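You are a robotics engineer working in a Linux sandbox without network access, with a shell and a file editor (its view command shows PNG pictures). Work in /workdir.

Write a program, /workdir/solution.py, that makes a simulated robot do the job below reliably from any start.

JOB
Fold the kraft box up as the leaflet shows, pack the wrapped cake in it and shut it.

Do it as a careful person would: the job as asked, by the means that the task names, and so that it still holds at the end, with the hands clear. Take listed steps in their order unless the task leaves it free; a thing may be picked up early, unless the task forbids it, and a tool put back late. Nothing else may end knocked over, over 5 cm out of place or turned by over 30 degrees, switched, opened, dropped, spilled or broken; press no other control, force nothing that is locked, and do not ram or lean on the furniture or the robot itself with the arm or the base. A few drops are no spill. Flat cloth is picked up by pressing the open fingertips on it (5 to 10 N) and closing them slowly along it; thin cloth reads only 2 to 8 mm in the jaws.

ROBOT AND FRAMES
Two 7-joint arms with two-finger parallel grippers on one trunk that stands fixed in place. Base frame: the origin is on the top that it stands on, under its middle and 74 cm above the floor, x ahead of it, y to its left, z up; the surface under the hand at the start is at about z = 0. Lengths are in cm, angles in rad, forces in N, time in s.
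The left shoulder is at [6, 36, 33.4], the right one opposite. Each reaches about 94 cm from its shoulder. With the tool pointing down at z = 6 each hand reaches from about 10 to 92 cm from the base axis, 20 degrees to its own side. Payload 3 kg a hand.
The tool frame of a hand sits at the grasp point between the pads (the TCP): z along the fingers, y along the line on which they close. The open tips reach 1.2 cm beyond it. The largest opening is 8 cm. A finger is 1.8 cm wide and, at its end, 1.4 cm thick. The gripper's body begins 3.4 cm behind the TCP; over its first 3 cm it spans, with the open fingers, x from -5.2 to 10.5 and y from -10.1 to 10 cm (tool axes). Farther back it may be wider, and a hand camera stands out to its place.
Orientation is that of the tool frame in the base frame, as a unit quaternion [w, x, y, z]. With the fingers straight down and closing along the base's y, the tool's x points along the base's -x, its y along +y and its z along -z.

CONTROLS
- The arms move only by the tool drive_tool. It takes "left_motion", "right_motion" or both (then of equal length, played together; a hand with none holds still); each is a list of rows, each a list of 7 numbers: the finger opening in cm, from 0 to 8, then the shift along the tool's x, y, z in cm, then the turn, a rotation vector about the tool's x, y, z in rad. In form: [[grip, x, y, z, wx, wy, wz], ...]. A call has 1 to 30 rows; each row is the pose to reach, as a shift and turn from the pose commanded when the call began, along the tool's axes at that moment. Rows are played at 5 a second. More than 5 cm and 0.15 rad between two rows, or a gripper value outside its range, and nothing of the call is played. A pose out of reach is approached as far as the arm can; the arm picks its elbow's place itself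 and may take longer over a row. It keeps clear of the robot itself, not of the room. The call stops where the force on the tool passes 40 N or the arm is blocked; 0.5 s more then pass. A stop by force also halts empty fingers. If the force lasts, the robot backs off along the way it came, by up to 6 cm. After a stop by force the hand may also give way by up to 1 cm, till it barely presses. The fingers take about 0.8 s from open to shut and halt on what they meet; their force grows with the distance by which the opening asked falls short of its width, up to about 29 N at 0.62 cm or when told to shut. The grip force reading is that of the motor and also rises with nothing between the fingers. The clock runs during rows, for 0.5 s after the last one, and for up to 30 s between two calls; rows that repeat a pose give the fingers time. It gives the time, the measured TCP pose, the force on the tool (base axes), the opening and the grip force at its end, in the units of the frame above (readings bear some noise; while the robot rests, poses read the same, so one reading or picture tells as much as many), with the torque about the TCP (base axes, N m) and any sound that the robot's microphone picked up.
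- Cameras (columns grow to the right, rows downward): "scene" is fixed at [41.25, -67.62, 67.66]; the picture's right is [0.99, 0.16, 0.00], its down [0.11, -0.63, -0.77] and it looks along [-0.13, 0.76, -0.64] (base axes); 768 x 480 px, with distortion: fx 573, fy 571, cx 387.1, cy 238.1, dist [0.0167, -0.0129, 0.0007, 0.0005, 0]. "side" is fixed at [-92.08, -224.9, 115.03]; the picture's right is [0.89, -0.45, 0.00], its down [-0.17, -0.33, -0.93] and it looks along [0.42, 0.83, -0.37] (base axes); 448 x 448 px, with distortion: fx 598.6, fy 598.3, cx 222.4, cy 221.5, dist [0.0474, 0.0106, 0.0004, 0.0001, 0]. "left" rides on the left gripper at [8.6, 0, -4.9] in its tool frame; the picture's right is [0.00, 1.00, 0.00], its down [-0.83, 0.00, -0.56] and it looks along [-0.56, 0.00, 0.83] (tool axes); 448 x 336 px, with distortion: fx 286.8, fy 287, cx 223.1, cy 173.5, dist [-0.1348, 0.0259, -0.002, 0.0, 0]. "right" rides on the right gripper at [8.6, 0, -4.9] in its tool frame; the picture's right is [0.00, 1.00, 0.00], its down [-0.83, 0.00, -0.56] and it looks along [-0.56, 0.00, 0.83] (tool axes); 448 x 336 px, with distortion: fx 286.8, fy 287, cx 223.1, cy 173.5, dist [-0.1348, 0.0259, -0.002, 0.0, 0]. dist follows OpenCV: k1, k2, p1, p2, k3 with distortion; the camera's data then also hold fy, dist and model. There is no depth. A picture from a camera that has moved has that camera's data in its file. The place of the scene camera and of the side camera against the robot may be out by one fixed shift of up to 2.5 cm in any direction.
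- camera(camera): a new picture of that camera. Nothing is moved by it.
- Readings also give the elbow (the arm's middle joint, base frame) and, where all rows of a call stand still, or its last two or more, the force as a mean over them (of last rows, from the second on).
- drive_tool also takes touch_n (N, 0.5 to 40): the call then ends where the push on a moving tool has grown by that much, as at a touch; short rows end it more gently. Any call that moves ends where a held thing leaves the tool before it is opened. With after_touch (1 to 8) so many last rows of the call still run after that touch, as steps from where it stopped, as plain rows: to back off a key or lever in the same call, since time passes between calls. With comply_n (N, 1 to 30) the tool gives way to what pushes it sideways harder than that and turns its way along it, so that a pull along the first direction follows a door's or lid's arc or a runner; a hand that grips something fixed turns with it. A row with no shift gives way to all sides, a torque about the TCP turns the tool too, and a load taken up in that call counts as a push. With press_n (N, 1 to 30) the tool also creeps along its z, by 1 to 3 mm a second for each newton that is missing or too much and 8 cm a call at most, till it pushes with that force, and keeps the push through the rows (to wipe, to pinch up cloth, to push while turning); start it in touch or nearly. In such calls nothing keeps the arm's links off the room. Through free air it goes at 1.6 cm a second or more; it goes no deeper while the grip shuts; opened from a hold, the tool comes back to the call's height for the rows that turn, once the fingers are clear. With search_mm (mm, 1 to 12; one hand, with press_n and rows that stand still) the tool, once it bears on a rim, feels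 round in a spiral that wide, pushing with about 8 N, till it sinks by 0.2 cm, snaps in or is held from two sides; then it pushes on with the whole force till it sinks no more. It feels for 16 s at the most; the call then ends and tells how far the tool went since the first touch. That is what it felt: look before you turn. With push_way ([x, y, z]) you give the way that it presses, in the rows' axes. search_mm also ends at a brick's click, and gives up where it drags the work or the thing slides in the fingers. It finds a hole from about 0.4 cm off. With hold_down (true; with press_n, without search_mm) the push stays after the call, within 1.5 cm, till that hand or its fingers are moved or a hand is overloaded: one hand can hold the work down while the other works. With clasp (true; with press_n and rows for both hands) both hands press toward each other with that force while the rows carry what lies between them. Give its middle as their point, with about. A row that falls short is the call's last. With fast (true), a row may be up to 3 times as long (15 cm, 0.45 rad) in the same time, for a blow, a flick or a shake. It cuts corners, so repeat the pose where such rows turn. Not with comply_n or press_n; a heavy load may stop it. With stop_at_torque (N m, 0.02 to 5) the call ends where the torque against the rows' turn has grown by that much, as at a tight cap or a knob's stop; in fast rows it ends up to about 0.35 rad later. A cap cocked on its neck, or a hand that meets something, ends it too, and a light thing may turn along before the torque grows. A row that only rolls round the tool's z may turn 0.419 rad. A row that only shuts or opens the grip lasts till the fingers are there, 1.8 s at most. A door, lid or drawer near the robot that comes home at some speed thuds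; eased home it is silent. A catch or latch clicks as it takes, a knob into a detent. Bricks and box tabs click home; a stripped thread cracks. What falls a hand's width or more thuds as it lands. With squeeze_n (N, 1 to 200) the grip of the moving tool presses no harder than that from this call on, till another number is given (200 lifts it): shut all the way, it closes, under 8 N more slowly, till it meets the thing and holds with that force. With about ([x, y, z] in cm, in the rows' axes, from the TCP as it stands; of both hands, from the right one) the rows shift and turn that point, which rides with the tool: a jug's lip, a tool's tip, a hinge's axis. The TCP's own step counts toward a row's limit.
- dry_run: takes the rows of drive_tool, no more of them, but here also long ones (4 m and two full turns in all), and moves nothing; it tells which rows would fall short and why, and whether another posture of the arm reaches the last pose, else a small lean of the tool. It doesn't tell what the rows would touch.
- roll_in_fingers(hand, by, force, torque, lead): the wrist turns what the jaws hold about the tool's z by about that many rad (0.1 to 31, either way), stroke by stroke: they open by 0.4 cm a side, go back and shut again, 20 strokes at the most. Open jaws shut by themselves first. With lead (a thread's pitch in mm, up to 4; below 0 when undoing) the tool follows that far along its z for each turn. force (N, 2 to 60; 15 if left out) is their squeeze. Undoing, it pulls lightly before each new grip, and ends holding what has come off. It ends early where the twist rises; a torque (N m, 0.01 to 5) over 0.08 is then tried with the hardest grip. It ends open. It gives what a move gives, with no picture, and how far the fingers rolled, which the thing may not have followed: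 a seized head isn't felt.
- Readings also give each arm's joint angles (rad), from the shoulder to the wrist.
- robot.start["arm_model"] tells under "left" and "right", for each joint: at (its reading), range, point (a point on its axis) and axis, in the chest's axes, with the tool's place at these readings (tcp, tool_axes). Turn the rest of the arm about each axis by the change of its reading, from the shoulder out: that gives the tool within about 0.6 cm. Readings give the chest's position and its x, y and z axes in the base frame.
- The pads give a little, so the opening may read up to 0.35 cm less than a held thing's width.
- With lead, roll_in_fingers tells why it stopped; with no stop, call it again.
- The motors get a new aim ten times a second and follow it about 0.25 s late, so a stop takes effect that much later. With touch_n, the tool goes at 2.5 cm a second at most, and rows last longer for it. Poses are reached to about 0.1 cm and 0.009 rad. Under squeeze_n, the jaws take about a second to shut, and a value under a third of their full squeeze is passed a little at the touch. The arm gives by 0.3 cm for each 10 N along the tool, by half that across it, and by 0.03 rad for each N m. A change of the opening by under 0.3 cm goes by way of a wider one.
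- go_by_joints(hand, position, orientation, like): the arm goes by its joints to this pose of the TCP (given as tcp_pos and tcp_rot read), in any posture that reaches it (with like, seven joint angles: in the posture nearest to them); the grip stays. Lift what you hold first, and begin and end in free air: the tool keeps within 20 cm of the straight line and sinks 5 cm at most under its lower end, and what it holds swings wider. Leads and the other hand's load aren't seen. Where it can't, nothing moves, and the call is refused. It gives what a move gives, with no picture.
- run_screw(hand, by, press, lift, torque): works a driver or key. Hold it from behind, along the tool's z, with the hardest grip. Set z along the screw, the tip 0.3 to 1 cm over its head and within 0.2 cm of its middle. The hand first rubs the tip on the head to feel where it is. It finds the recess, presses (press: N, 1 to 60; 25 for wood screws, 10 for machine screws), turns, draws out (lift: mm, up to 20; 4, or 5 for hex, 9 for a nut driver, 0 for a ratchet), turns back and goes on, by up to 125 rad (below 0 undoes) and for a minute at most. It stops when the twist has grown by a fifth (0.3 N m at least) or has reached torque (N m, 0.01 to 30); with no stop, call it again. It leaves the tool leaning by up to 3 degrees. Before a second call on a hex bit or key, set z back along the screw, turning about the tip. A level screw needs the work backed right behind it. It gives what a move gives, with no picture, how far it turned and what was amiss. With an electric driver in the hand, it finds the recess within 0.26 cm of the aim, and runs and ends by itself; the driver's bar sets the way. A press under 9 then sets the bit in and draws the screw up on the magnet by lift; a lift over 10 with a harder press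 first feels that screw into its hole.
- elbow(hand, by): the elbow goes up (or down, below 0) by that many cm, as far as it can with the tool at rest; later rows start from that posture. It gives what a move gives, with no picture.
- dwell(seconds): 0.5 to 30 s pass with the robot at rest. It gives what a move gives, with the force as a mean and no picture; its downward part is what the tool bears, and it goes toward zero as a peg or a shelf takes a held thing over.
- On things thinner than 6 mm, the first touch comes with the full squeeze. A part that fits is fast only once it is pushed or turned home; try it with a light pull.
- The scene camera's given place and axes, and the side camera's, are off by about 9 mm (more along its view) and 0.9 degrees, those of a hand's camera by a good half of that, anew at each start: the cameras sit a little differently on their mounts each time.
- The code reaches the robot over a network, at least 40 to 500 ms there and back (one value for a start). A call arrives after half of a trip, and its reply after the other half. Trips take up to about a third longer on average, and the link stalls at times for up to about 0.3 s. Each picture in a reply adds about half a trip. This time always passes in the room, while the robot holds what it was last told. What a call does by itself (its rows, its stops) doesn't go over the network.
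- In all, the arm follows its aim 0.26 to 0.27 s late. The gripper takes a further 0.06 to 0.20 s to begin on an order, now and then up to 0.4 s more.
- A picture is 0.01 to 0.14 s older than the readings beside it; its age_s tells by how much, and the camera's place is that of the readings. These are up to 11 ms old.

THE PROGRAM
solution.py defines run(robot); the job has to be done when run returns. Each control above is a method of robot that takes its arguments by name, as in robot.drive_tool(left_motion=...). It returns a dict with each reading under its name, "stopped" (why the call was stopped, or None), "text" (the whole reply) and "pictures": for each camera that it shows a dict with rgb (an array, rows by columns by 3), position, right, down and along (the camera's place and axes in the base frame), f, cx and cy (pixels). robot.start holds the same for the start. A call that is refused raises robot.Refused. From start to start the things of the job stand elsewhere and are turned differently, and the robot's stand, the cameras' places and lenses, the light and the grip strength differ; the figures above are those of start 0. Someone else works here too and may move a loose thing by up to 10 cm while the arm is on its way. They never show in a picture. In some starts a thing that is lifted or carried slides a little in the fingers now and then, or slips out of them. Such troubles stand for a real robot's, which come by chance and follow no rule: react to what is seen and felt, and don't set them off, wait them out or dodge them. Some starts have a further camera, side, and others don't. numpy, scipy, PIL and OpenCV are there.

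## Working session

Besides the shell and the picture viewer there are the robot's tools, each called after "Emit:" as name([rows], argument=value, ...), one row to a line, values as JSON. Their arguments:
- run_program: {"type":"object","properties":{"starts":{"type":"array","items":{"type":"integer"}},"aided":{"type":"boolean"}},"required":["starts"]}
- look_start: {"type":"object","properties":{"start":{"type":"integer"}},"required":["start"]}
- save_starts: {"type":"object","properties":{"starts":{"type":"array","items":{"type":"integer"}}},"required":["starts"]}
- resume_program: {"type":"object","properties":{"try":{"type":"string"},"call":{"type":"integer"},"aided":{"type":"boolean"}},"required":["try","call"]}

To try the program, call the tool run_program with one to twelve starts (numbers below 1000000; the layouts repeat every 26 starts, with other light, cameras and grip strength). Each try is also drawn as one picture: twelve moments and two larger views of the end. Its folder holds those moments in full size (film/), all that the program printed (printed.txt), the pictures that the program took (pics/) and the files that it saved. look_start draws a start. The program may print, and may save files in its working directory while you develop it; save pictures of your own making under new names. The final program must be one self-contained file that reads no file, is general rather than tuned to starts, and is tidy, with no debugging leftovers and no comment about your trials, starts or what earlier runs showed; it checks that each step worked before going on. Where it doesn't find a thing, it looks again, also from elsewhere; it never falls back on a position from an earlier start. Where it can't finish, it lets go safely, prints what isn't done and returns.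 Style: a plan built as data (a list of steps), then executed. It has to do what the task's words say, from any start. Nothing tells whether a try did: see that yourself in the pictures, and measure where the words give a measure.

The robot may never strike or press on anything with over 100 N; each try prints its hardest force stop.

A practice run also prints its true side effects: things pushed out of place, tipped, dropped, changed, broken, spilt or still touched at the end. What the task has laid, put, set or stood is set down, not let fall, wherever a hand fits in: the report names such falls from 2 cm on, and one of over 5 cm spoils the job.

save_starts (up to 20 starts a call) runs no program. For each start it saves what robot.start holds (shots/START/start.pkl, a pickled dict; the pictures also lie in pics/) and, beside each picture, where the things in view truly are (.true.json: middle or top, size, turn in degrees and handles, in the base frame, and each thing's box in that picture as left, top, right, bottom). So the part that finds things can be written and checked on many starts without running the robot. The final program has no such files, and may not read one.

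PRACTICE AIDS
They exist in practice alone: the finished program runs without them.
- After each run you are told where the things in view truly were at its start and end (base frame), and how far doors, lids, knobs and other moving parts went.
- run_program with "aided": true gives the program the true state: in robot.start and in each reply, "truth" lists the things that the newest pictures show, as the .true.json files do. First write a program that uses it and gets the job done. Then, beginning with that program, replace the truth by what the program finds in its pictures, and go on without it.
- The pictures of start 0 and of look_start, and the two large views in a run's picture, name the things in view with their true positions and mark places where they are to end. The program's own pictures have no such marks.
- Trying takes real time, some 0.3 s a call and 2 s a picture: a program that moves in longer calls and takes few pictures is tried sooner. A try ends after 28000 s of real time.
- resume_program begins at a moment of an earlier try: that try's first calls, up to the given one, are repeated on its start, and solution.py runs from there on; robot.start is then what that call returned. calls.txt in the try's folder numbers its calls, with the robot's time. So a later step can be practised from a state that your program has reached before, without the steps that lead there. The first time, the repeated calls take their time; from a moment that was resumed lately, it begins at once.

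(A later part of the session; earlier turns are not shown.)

```bash
cd /workdir && ls && wc -l src/*.py
```

```text
ck_174.pkl
e1.py
e2.py
e3.py
e4.py
e5.py
e6.py
feas.py
feas1.py
feas2.py
geo.py
kin.py
last.sh
lay.pkl
lay.py
lib0.py
lib1.py
mk.py
mk2.py
pics
pl.py
runs
shots
show.sh
solution.py
src
start0
summ.py
t1.py
t2.py
t3.py
t_a.py
t_b.py
t_c.py
t_d.py
vis.py
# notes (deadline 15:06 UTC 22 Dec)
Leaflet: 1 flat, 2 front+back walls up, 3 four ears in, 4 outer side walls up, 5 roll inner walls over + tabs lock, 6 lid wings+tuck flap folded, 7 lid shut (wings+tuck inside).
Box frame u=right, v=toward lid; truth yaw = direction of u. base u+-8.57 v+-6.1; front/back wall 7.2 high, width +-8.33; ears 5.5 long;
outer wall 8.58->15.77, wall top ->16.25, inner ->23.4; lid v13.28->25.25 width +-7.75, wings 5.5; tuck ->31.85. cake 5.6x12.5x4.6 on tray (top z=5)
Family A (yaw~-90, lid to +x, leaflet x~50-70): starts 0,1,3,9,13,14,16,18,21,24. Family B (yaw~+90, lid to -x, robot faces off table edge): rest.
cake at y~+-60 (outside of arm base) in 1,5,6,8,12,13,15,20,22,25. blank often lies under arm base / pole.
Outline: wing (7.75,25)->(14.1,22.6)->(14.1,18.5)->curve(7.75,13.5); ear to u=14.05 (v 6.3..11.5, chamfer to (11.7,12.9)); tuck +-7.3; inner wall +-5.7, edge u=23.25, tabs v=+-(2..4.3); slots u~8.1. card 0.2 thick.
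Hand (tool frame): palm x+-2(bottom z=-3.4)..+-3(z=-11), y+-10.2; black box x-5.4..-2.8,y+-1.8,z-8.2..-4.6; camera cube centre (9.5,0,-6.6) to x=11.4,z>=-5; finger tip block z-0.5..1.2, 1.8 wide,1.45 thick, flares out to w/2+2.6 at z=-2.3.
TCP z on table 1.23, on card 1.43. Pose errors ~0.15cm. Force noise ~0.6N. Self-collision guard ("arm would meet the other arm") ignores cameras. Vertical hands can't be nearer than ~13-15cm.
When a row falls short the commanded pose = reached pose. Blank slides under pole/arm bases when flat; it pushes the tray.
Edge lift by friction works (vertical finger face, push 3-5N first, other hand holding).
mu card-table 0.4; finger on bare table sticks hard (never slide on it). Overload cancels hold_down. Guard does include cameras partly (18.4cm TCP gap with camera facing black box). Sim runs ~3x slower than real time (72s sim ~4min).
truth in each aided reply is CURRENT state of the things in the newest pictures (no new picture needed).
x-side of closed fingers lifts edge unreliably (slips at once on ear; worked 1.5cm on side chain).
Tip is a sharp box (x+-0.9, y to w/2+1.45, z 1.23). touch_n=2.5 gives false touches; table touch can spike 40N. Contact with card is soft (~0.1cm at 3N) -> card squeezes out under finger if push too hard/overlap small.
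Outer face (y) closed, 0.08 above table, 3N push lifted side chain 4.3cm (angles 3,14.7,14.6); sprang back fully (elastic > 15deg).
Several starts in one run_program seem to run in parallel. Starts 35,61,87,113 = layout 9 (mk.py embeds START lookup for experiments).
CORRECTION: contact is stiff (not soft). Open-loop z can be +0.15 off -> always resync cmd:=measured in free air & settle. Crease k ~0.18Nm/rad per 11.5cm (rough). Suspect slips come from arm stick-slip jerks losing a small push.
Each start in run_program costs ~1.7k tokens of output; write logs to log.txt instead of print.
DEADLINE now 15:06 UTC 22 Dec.
WORKS: edge lift, closed fingers x-face vertical, TCP z 1.27-1.31 (settled on measured), over-push 0.35cm (~7N), arc about hinge -> wing carried to 68deg on its end face.
Crease: 68.5->32.2 rest; 89.2->43.3; 29.7->10; i.e. rest ~0.536*(peak-8.4); no recovery with time. Chain (side flap) lift works w/ outer face over-push .25, lost at ~53deg total when radius too large. Wing pinch across width fails.
  148 src/a_geo.py
   92 src/b_arm.py
  292 src/c_ops.py
  179 src/d_plan.py
   92 src/e_rig.py
  242 src/g_run.py
   52 src/x_dev.py
 1097 total
```

```bash
cd /workdir && cat src/a_geo.py src/b_arm.py
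```

```text
import re
from functools import partial
from itertools import groupby, product

import cv2
import numpy as np
from scipy import ndimage, optimize, sparse
from scipy.sparse.csgraph import dijkstra
from scipy.spatial import cKDTree
from scipy.spatial.transform import Rotation

rad, norm = np.radians, np.linalg.norm
EU, EV, UP = np.eye(3)
SIDE = {'left': 1, 'right': -1}
OTHER = {'left': 'right', 'right': 'left'}


class Failed(Exception):
    """A step did not do what it should."""


# ---------------------------------------------------------------- geometry

def vec(*x):
    return np.array(x, float)


def unit(v):
    return v / np.maximum(norm(v, axis=-1, keepdims=True), 1e-9)


def dot(a, b):
    return (a * b).sum(-1, keepdims=True)


def cos(degrees):
    return np.cos(rad(degrees))


def sin(degrees):
    return np.sin(rad(degrees))


def wrap(angle):
    return (angle + np.pi) % (2 * np.pi) - np.pi


def turn(rotvec):
    return Rotation.from_rotvec(rotvec).as_matrix()


def rotvec(R):
    return Rotation.from_matrix(R).as_rotvec()


def yawed(yaw):
    c, s, o = np.cos(yaw), np.sin(yaw), np.zeros_like(yaw)
    return np.stack([c, -s, o, s, c, o, o, o, o + 1], -1).reshape(np.shape(yaw) + (3, 3))


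def tool(z, x):
    """Tool axes with the fingers along z and the camera on the side of x."""
    z = unit(np.asarray(z, float))
    x = unit(x - z * (x @ z))
    return np.c_[x, np.cross(z, x), z]


def placed(place, points):
    """Points of a thing that stands at place (x, y, yaw), in the base frame; place may be an array."""
    return points @ np.swapaxes(yawed(place[..., 2]), -1, -2) + (place * [1, 1, 0])[..., None, :]


def posed(place, p, R):
    """A tool pose given in the frame of a thing at place, in the base frame."""
    Z = yawed(place[..., 2])
    return Z @ p + place * [1, 1, 0], Z @ R


def around(corners, step):
    """Points along a closed outline, at most step apart."""
    corners = np.asarray(corners, float)
    return np.concatenate([np.linspace(a, b, int(np.ceil(norm(b - a) / step)), endpoint=False)
                           for a, b in zip(corners, np.roll(corners, -1, 0))])


def rect(u0, u1, v0, v1):
    return [(u0, v0), (u1, v0), (u1, v1), (u0, v1)]


# ---------------------------------------------------------------- the card
# Box frame: the middle of the base, u to the right, v toward the lid, z up.

CARD = 0.2
HALF_U, HALF_V, WALL = 8.58, 6.1, 7.18
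EAR_U, TOP, INNER = 8.33, 0.48, 7.0
LID_V, LID, WING_U, WING, TUCK = HALF_V + WALL, 11.97, 7.75, 6.35, 6.6
TRAY, CAKE, LEAFLET = vec(13, 19, 1.2), vec(5.6, 12.5, 5.0), vec(42, 19.3, 26.5)
CAKE_GRIP = 4.15


def cut_panels():
    """Each panel of the flat blank: its parent, a point on its crease, its way out, its outline."""
    tuck_v, top_u = LID_V + LID, HALF_U + WALL
    panels = {
        'base': (None, None, None, rect(-HALF_U, HALF_U, -HALF_V, HALF_V)),
        'front': ('base', -HALF_V * EV, -EV, rect(-EAR_U, EAR_U, -LID_V, -HALF_V)),
        'back': ('base', HALF_V * EV, EV, rect(-EAR_U, EAR_U, HALF_V, LID_V)),
        'lid': ('back', LID_V * EV, EV, rect(-WING_U, WING_U, LID_V, tuck_v)),
        'tuck': ('lid', tuck_v * EV, EV, rect(-7.3, 7.3, tuck_v, tuck_v + TUCK))}
    ear = [(EAR_U, 6.3), (14, 6.3), (14, 11.5), (11.7, 12.9), (EAR_U, 13.1)]
    wing = [(WING_U, 13.5), (11.5, 15.2), (14.1, 18.5), (14.1, 22.6), (WING_U, 25)]
    for s in (1, -1):
        for name, parent, crease, outline in (
                ('front ear', 'front', EAR_U, [(u, -v) for u, v in ear]),
                ('back ear', 'back', EAR_U, ear),
                ('wing', 'lid', WING_U, wing),
                ('outer', 'base', HALF_U, rect(HALF_U, top_u, -HALF_V, HALF_V)),
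                ('top', ('outer', s), top_u, rect(top_u, top_u + TOP, -HALF_V, HALF_V)),
                ('inner', ('top', s), top_u + TOP, rect(top_u + TOP, top_u + TOP + INNER, -5.7, 5.7))):
            panels[name, s] = (parent, s * crease * EU, s * EU, [(s * u, v) for u, v in outline])
    return panels


PANELS = cut_panels()


def hinged(angles):
    """Turn and shift of every panel from its flat place, for crease angles in degrees."""
    frames = {}
    for name, (parent, crease, way, _) in PANELS.items():
        R, t = np.eye(3), CARD / 2 * UP
        if parent:
            R, t = frames[parent]
            bend = turn(np.cross(way, UP) * rad(angles.get(name, 0)))
            R, t = R @ bend, t + R @ (crease - bend @ crease)
        frames[name] = R, t
    return frames


def folded(angles):
    """Corners of every panel in the box frame."""
    return {name: np.pad(PANELS[name][3], ((0, 0), (0, 1))) @ R.T + t for name, (R, t) in hinged(angles).items()}


def card_points(*states):
    """Points along the card's edges, in all of the given states of its creases."""
    points = np.concatenate([around(c, 2.5) for angles in states for c in folded(angles).values()])
    return points[np.unique(np.round(points / 2.0), axis=0, return_index=True)[1]]


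# ---------------------------------------------------------------- the arms

HAND = np.array(
    [(0, 0, 0, 1.6), (0, 0, -2.6, 2.4)]
    + [(0, y, z, 3.0) for y in (-7.4, -3.7, 0, 3.7, 7.4) for z in (-6.2, -9)]
    + [(-3.6, 0, -6.6, 2.4), (5, 0, -8, 1.9), (7.4, 0, -7.3, 1.9), (9.7, 0, -6.6, 2.1)]
    + [(0, 0, z, 4.6) for z in (-14, -18, -22, -25)])
RADII = np.r_[HAND[:, 3], 4.8, 5.2, 5, 5, 5, 6.5, 6.5, 6.5, 7, 6.5, 6.5]
LINKS = np.array([(0, 0, 0), (0, 0, 0), (0, 0, 31.6), (8.25, 0, 0), (-8.25, 0, 38.4), (0, 0, 0), (-8.8, 0, 10.7)])


def shoulder(hand):
    return vec(6, 36 * SIDE[hand], 33.4)


def cover(hand, p, R, elbow, wrist, fore, y6):
    """Centres of the spheres that cover an arm; fore runs along the forearm and y6 along the wrist's hinge."""
    S, mid = shoulder(hand), wrist - 22 * fore
    links = [(p - 20.7 * R[..., 2] + wrist) / 2, wrist, wrist - 8 * y6, wrist - 7.5 * y6 - 6 * fore, wrist - 7 * y6 - 12 * fore,
             mid, (2 * mid + elbow) / 3, (mid + 2 * elbow) / 3, elbow, (2 * elbow + S) / 3, (elbow + 2 * S) / 3]
    return np.concatenate([p[..., None, :] + HAND[:, :3] @ np.swapaxes(R, -1, -2), np.stack(links, -2)], -2)


def forward(hand, q):
    """Tool poses and covering spheres for rows of joint angles."""
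    p, R, joints = shoulder(hand), np.eye(3), []
    for i, link in enumerate(LINKS):
        p = p + R @ link
        R = R @ turn(q[:, i:i + 1] * (EV if i % 2 else -SIDE[hand] * UP))
        joints.append((p, R))
    p = p + 10 * R[..., 2]
    return p, R, cover(hand, p, R, joints[3][0], joints[4][0], joints[4][1][..., 2], joints[4][1][..., 1])


def posture(hand, p, R):
    """The elbow-up posture for tool poses: joint angles, spare reach in cm, centres of covering spheres."""
    s, S, z = SIDE[hand], shoulder(hand), R[..., 2]
    a, b = np.hypot(31.6, 8.25), np.hypot(38.4, 8.25)
    lead_a, lead_b = np.arctan2(8.25, 31.6), np.arctan2(8.25, 38.4)
    flange = p - 20.7 * z
    fore = unit((flange - S) * [1, 1, 0]) - UP
    offset = unit(fore - dot(fore, z) * z)
    for _ in range(14):
        wrist = flange - 8.8 * offset
        d = wrist - S
        out, D = unit(d * [1, 1, 0]), np.clip(norm(d, axis=-1, keepdims=True), 8, 71.9)
        q2 = np.arctan2(dot(d, out), d[..., 2:]) - np.arccos((a * a + D * D - b * b) / (2 * a * D)) - lead_a
        q4 = np.pi + lead_a + lead_b - np.arccos((a * a + b * b - D * D) / (2 * a * b))
        fore = out * np.sin(q2 + q4) + UP * np.cos(q2 + q4)
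        better = unit(fore - dot(fore, z) * z)
        error, offset = norm(better - offset, axis=-1), unit(offset + 1.5 * better)
    y4, y6, x = np.cross(UP, out), np.cross(offset, z), R[..., 0]
    q = np.concatenate([
        -s * np.arctan2(out[..., 1:2], out[..., :1]), q2, 0 * q2, q4,
        -s * np.arctan2(-dot(y6, np.cross(y4, fore)), dot(y6, y4)), np.arccos(np.clip(dot(fore, z), -1, 1)),
        wrap(-s * np.arctan2(dot(x, y6), -dot(x, offset)) + 0.785) - 0.785], -1)
    spare = np.minimum.reduce([
        D[..., 0] - 21.3, 69 - D[..., 0], 10 * (2.6 - abs(q[..., 0])), 10 * (1.6 - abs(q[..., 1])),
        10 * (2.3 - abs(q[..., 4])), 15 * (q[..., 5] - 0.1), 10 * (2.8 - q[..., 5]),
        15 * (2.75 - abs(q[..., 6] + 0.785)), 6 - 200 * error])
    elbow = S + a * (out * np.sin(q2 + lead_a) + UP * np.cos(q2 + lead_a))
    return q, spare, cover(hand, p, R, elbow, wrist, fore, y6)


def arm_gap(P, Q):
    """Least gap between two arms' spheres."""
    d = (P * P).sum(-1)[..., :, None] + (Q * Q).sum(-1)[..., None, :] - 2 * P @ np.swapaxes(Q, -1, -2)
    return (np.sqrt(np.maximum(d, 0)) - RADII[:, None] - RADII).min((-1, -2))


def body_gap(P, own=0):
    """Distance of points to the robot's mast and its arms' columns, but for the column on side own."""
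    x, y, z = P[..., 0], P[..., 1], P[..., 2]
    d = np.minimum(np.maximum(np.hypot(np.maximum(x, np.minimum(0, x + 8)), y) - 5.5, z - 11),
                   np.hypot((x + 0.4 * np.maximum(z - 8, 0)) * 0.93, y) - 2.5)
    for s in (1, -1):
        d = np.minimum(d, np.maximum(np.hypot(np.maximum(x - 6, np.minimum(0, x + 1)), y - 36 * s) - 9.3, z - 14))
        if s != own:
            r = np.hypot(x - 6, y - 36 * s)
            d = np.minimum(d, np.minimum(np.maximum(r - 7, z - 33), np.hypot(r, z - 33.4) - 12.5))
    return d


def block_gap(P, place, size, sloped=False):
    """Distance of points to a block on the table; a sloped one leans back along its y."""
    X = (P - place * [1, 1, 0]) @ yawed(place[2])
    u, v, w = abs(X[..., 0]) - size[0] / 2, abs(X[..., 1]) - size[1] / 2, X[..., 2] - size[2]
    d = np.sqrt(np.maximum(u, 0) ** 2 + np.maximum(v, 0) ** 2 + np.maximum(w, 0) ** 2)
    d = d + np.minimum(np.maximum(np.maximum(u, v), w), 0)
    return np.maximum(d, 0.46 * X[..., 2] - 0.89 * (X[..., 1] + size[1] / 2)) if sloped else d
```

```bash
cd /workdir && cat src/c_ops.py
```

```text
# ---------------------------------------------------------------- the folds, as data
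# A fold is a list of moves in the box frame. A move is (kind, paths, options); paths gives each of the
# roles 'work' and 'hold' its waypoints (position, axes, opening).

TIP, FINGER_X, FINGER_Y = 1.23, 0.9, 1.45
BOTH = 1, -1
PINCHES = {'front': [(0, 0, 1), (0, 0, -1), (1, 30, 1), (-1, 30, 1)],
           'tuck': [(0, 0, 1), (0, 0, -1), (1, 25, 1), (-1, 25, 1), (1, 25, -1), (-1, 25, -1)]}
PRESSES = [(u, v, yaw) for u, v in ((0, 0), (0, 19), (0, -9.5)) for yaw in (0, 90, 180, 270)]


def move(kind, options=None, **paths):
    return kind, {role: p if isinstance(p, list) else [p] for role, p in paths.items()}, options or {}


def pause(seconds):
    return move('wait', dict(seconds=seconds))


def fold(moves, states, after, grasp=None, ground=()):
    """states: the crease angles that the card passes through; ground: points that need the table under them."""
    return dict(moves=moves, states=states, after=after, grasp=grasp,
                ground=np.array([(u, v, 0) for u, v in [*rect(-6, 6, -4, 4), *ground]], float))


def rest(angle):
    """The angle that a crease springs back to."""
    return round(0.62 * (angle - 10))


def shifted(way, by, opening=None):
    return way[0] + by, way[1], way[2] if opening is None else opening


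def backed(way, by, opening=None):
    return shifted(way, -by * way[1][:, 2], opening)


def on_panel(angles, name, point, z, x, opening=0):
    """A waypoint that is fixed to a panel; point, z and x are given as the blank lies flat."""
    R, t = hinged(angles)[name]
    return R @ point + t, R @ tool(z, x), opening


def chain(back, pitch, heading):
    """Crease angles from the slopes of the back wall, the lid and the tuck flap."""
    return {'back': back, 'lid': pitch - back, 'tuck': heading - pitch}


def while_held(state, flap):
    if flap == 'front':
        return {'front': 90}
    if state.get('back', 0) < 30:
        return chain(0, 0, 68)
    return chain(85 if any(state.get(('outer', s), 0) > 80 for s in BOTH) else 90, 3, 68)


def pinch_way(angles, flap, end, lean, flip):
    """The jaws on a raised flap: at its middle, or toward one end and leaning away over it."""
    _, crease, way, _ = PANELS[flap]
    depth, off = (5.8 if end else 5.1, 5.5) if flap == 'front' else (5.1 if end else 4.7, 4.3)
    along = (end or 1) * EU
    return on_panel(angles, flap, crease + depth * way + end * off * EU, -sin(lean) * along - cos(lean) * way, flip * along)


def press_way(u, v, yaw):
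    """An edge of the shut fingers on the flat card."""
    R = tool(-UP, vec(cos(yaw), sin(yaw), 0)) @ turn(rad(15) * EU)
    return vec(u, v, CARD) - R @ vec(0, FINGER_Y, TIP), R, 0


def grasp_way(state, grasp):
    return press_way(*grasp) if grasp in PRESSES else pinch_way(while_held(state, grasp[0]), *grasp)


def hand_gap(way, points):
    """Gap between the body of a hand and raised points of the card."""
    centres, points = way[0] + HAND[2:, :3] @ way[1].T, points[points[:, 2] > 1]
    return (cKDTree(points).query(centres)[0] - HAND[2:, 3]).min()


def rolled(way, side, angle, pivot):
    """A waypoint that rides on the box as its one side is lifted about a line pivot cm toward the other."""
    R, at = turn(-side * rad(angle) * EV), -side * pivot * EU
    return at + R @ (way[0] - at), R @ way[1], way[2]


def nose_on(angles, name, along, flip):
    """Gives the waypoints that put the side of the shut fingers behind a flap, r cm from its crease."""
    parent, crease, way, _ = PANELS[name]
    Rp, tp = hinged(angles)[parent]

    def nose(angle, r, lean=22, lift=0.0):
        R = tool(-sin(lean) * way - cos(lean) * UP, flip * way)
        corner = (r * cos(angle) + 0.1 * sin(angle)) * way + (r * sin(angle) - 0.1 * cos(angle) + lift) * UP
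        return Rp @ (crease + along + corner - R @ vec(-flip * FINGER_X, 0, TIP)) + tp, Rp @ R, 0

    return nose


def jaws_at(way, flip, point, across, lean, opening):
    """Jaws that close along way and lean out along it; point lies on the line of their tips, across cm beyond its middle."""
    z, y = -sin(lean) * way - cos(lean) * UP, cos(lean) * way - sin(lean) * UP
    return point - TIP * z - across * y, tool(z, flip * np.cross(way, UP)), opening


def astride(way, flip, near, far):
    """Jaws that have one fingertip on each of two points."""
    lean = np.degrees(np.arctan2(near[2] - far[2], (far - near) @ way))
    return jaws_at(way, flip, (near + far) / 2, 0, lean, norm(far - near))


def leave(nose, angle):
    return move('go', work=[nose(a, 4.5) for a in np.linspace(angle - 20, angle / 2 - 15, 4)] + [nose(angle / 2 - 5, 11, 10)])


def lift_flap(state, name, along, flip, hold_turn, hold_flip, hold_lean):
    """Hold the blank down; catch the edge of a flap with the side of the fingers and push the flap upright."""
    _, crease, way, _ = PANELS[name]
    edge, goal = (WALL, 105) if name == 'front' else (TUCK, 112)
    if state.get(name, 0) > 35:
        return None
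    nose, away = nose_on({}, name, along * EU, flip), yawed(rad(hold_turn)) @ -way
    R = tool(-sin(hold_lean) * away - cos(hold_lean) * UP, hold_flip * away)
    stay = crease + along * EU - 11.2 * way + CARD * UP - R @ vec(hold_flip * FINGER_X, 0, TIP), R, 3
    catch = [move('enter', work=nose(0, edge + 1.5, lift=10))] if state.get(name, 0) > 10 else [
        move('enter', work=nose(0, edge + 0.6, 0, 7)),
        move('settle', work=[nose(0, edge + 0.5, 0, 0.6), nose(0, edge + 0.4, 0, 0.06)]),
        move('go', dict(step=0.3), work=nose(0, edge - 0.5, 0, 0.06)),
        move('go', work=[nose(a, edge - 0.5, 0, 0.06) for a in np.linspace(7, 42, 6)]),
        move('go', work=nose(0, edge + 1.5, 10, 5))]
    over = [nose(a, np.interp(a, [9, 50, 100], [edge - 0.6, edge - 2, 3.8])) for a in np.linspace(9, goal, goal // 7)]
    moves = [move('enter', hold=shifted(stay, 7 * UP)), move('press', hold=stay), *catch,
             move('go', work=[nose(9, edge + 1.2), *over]), pause(4), leave(nose, goal), move('go', hold=shifted(stay, 8 * UP))]
    states = [{**state, name: a} for a in (0, 45, 90, goal)]
    if hand_gap(stay, card_points(*states[1:])) > 0.8:
        return fold(moves, states[:3], {name: rest(goal)}, ground=[(crease + k * way)[:2] for k in (3, -12)])


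def raise_walls(state, pinch, along, flip):
    """Fold the front wall flat and hold the base by it; push the lid up to it by the tuck flap, so the back wall folds."""
    grasp, nose = ('tuck', *pinch), nose_on({}, 'front', along * EU, flip)

    def tuck(back, pitch, heading):
        return pinch_way(chain(back, pitch, heading), *grasp)

    first = state['front'] - 25
    def taut(angle):
        return shifted(tuck(angle, angle, 56 + 0.6 * angle), vec(0, 0.7, 0.5 * sin(angle)))

    over = [(b, max(b - 136, -12), 62) for b in (60, 75, 90, 105, 120, 130, 138)]
    moves = [
        move('enter', work=nose(first, WALL + 1.2, lift=7)),
        move('go', work=[nose(first, WALL + 1.2), *(nose(a, 5) for a in np.linspace(first, 150, 12))]),
        move('bear', dict(force=13), work=[]),
        move('go', dict(step=2.5), hold=[taut(a) for a in (3, 3, 3, 10, 20, 30, 40, 50, 60, 70)]),
        pause(4),
        move('go', dict(step=4.9), hold=[*map(taut, (60, 50, 40, 30, 20, 12)), tuck(27, 1, 58)]),
        move('go', dict(step=1), hold=tuck(45, -12, 60)),
        move('go', dict(step=1.5), hold=[tuck(*k) for k in over]),
        pause(5),
        move('go', hold=[tuck(b, 3, 68) for b in (120, 105, 90)]),
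        move('lift', work=[]),
        leave(nose, 165)]
    after = {'front': 95, **chain(66, -11, 49), **{('front ear', s): -35 for s in BOTH}}
    states = [state, {**state, 'front': 90, **chain(70, 70, 98)}, {**state, **after}]
    return fold(moves, states, after, grasp, ground=[(0, 12)])


def turn_ear(state, pinch, wall, s, flip):
    """Take an ear between the fingers from above and turn it well past square."""
    name, w = (wall + ' ear', s), 1 if wall == 'back' else -1
    now = state.get(name, 0)

    def fork(angle, opening=0, lift=0):
        point = vec(s * (EAR_U + 4.2), w * (HALF_V + 5.4 + lift), 0)
        return on_panel({wall: 89, name: angle}, name, point, -w * EV, flip * s * EU, opening)

    moves = [
        move('enter', work=fork(now, 5, 8)),
        move('go', work=fork(now, 5)),
        move('pinch', dict(force=10), work=fork(now)),
        move('go', work=[fork(a) for a in np.linspace(now, 140, 10)[1:]]),
        pause(5),
        move('go', work=[fork(a) for a in (125, 110, 95, 82)] + [fork(82, 2.5)] * 3 + [fork(82, 2.5, 6)])]
    if now < 65:
        return fold(moves, [{**state, **while_held(state, 'tuck')}], {name: 81}, ('tuck', *pinch))


def roll_side(state, pinch, s, flip):
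    """Tip the box to get under a side's three panels, curl them over the ears and squeeze the inner wall home."""
    def at(u, z):
        return vec(s * u, 0, z)

    def inner(outer, heading, r):
        mid = (outer + heading) / 2
        return at(HALF_U + WALL * cos(outer) + TOP * cos(mid) + r * cos(heading) + 0.1 * sin(heading),
                  0.1 + WALL * sin(outer) + TOP * sin(mid) + r * sin(heading) - 0.1 * cos(heading))

    def vee(outer, heading, r, height):
        return astride(s * EU, flip, inner(outer, heading, r), at(HALF_U + height * cos(outer) + 0.1, 0.1 + height * sin(outer)))

    jaws = partial(jaws_at, s * EU, flip)
    grasp = ('tuck', *pinch)
    stay = pinch_way(chain(90, 22, 75), *grasp)
    lifts = [(8, jaws(at(21, 3.5), 4, 30, 8)), (4, jaws(at(20.6, 5), 4, 30, 8)), (0, jaws(inner(24, 42, 5.2), 4, 28, 8))]
    curl = [jaws(inner(o, h, 5), g / 2, 25, g) for o, h, g in ((36, 62, 8), (48, 84, 7), (60, 108, 6), (72, 132, 5), (82, 155, 4))]
    again = [jaws(inner(o, h, 5), -3.5 - FINGER_Y, 40, 7) for o, h in ((45, 85), (58, 110), (68, 132))]
    squeeze = [vee(*k) for k in ((76, 152, 4.5, 5.7), (85, 180, 4.3, 5), (89, 210, 4.3, 4), (90, 240, 4.3, 3.3), (90, 258, 4.3, 3.1))]
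    home = jaws(at(HALF_U - TOP / 2, 3.2), 0, 0, 0.5)
    moves = [
        move('go', hold=[stay, rolled(stay, s, 10, 11)]),
        move('enter', work=jaws(at(26.5, 9), 4, 30, 8)),
        move('settle', work=jaws(at(24.5, 4.5), 4, 30, 8)),
        move('go', dict(step=1.5), work=[jaws(at(23, 1.6), 4, 30, 8), jaws(at(21.1, 1.6), 4, 30, 8)]),
        move('go', dict(step=1.5), work=[w for _, w in lifts], hold=[rolled(stay, s, a, 11) for a, _ in lifts]),
        *[move('go', dict(step=1.5), work=w) for w in curl],
        pause(2),
        move('go', work=[curl[-2], curl[-3], jaws(at(17, 11), 3.5, 25, 7), jaws(at(19, 16), 3.5, 30, 7),
                         jaws(at(20, 15), -5, 35, 7), jaws(at(19, 10), -5, 40, 7)]),
        *[move('go', dict(step=1.5), work=w) for w in again],
        *[move('go', dict(step=1), work=w) for w in squeeze],
        move('go', work=[home] * 4),
        move('click', work=shifted(home, -1.3 * UP)),
        move('go', work=[shifted(home, 0, 3), shifted(home, 0, 3), shifted(home, 9 * UP, 3)]),
        move('go', hold=grasp_way(state, grasp))]
    held = {**state, **while_held(state, 'tuck')}
    shut = {'back': 85, 'lid': -85, 'front': 85, **{(name, s): 90 for name in ('outer', 'top', 'inner', 'front ear', 'back ear')}}
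    if state.get(('outer', s), 0) < 80:
        return fold(moves, [held, {**held, ('outer', s): 10}, {**held, ('outer', s): 40, ('top', s): 15}], shut, grasp)


def fold_wing(state, pinch, s, flip):
    """Hold the lid out level by the tuck flap, and push a wing up and well over."""
    held, name = {**state, **while_held(state, 'tuck')}, ('wing', s)
    nose = nose_on(held, name, 19.5 * EV, flip)
    over = [nose(a, np.interp(a, [0, 90], [5, 3.8]), np.interp(a, [30, 90], [45, 25])) for a in np.linspace(-22, 162, 16)]
    moves = [move('enter', work=nose(0, WING + 2.5, 45, 5)), move('go', work=[nose(-15, WING + 1.5, 45), *over]),
             pause(6), leave(nose, 162)]
    if state.get(name, 0) < 85:
        return fold(moves, [held, {**held, name: 90}], {name: 94}, ('tuck', *pinch))


def lower_cake(state, along, flip):
    """Set the cake down in the middle of the box."""
    grip = vec(flip * along, 0.1, CARD + CAKE_GRIP), tool(-UP, flip * EU), 0
    loose = shifted(grip, 0.1 * UP, 6.4)
    moves = [move('enter', work=shifted(grip, 13 * UP)), move('go', work=shifted(grip, 1.5 * UP)),
             move('touch', dict(force=4), work=shifted(grip, -0.6 * UP)), move('open', work=loose),
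             move('go', work=shifted(loose, 11 * UP))]
    return fold(moves, [state], {})


def shut_lid(state, pinch, flip):
    """Raise the lid by the tuck flap; then ride it down between the jaws, which bend the flap in behind the front wall."""
    def out(angle):
        return vec(0, cos(angle), sin(angle))

    def on_lid(pitch, from_end):
        return vec(0, HALF_V, 0.1) + WALL * out(85) + (LID - from_end) * out(pitch) + 0.1 * out(pitch - 90)

    def push(pitch, from_end, lean):
        return jaws_at(EV, flip, on_lid(pitch, from_end), 4, lean, 8)

    def ride(pitch, bend, from_end, down):
        tip = on_lid(pitch, 0) - 0.1 * out(pitch - 90) + down * out(pitch + bend) + 0.1 * out(pitch + bend - 90)
        return astride(EV, flip, tip, on_lid(pitch, from_end))

    grasp = ('tuck', *pinch)
    raised = [pinch_way(chain(85, pitch, 66 + 0.85 * pitch), *grasp) for pitch in range(10, 71, 10)]
    loose = shifted(raised[-1], 0, 4)
    moves = [
        move('go', hold=raised),
        pause(4),
        move('go', hold=[loose, loose, loose, backed(loose, 5), backed(push(50, 0, 35), 7), backed(push(38, 1.2, 35), 4)]),
        move('go', dict(step=1.5), hold=[push(pitch, 1.2, 35) for pitch in range(38, 111, 9)]),
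        move('go', dict(step=1), hold=[ride(*k) for k in ((114, 62, 3.6, 5.2), (118, 80, 4.2, 5.3), (122, 100, 4.6, 5.4), (126, 112, 4.8, 5.4))]),
        pause(2),
        move('go', dict(step=1), hold=[ride(*k) for k in ((133, 112, 4.8, 5.4), (140, 112, 4.8, 5.4), (146, 112, 4.8, 5.3))]),
        move('go', dict(step=1), hold=ride(152, 110, 5.5, 4.1)),
        move('go', dict(step=1), hold=[push(*k) for k in ((158, 6, -6), (165, 5.5, 0), (172, 4, 0))]),
        move('touch', dict(force=8), hold=push(183, 3, 0)),
        pause(5),
        move('go', hold=shifted(push(180, 3, 0), 9 * UP))]
    after = {'lid': 95, 'tuck': 85}
    return fold(moves, [state, {**state, 'lid': -15}, {**state, **after}], after, grasp)


def variants(build, state, *choices):
    return [dict(job, choice=c) for c in product(*choices) if (job := build(state, *c))]
```

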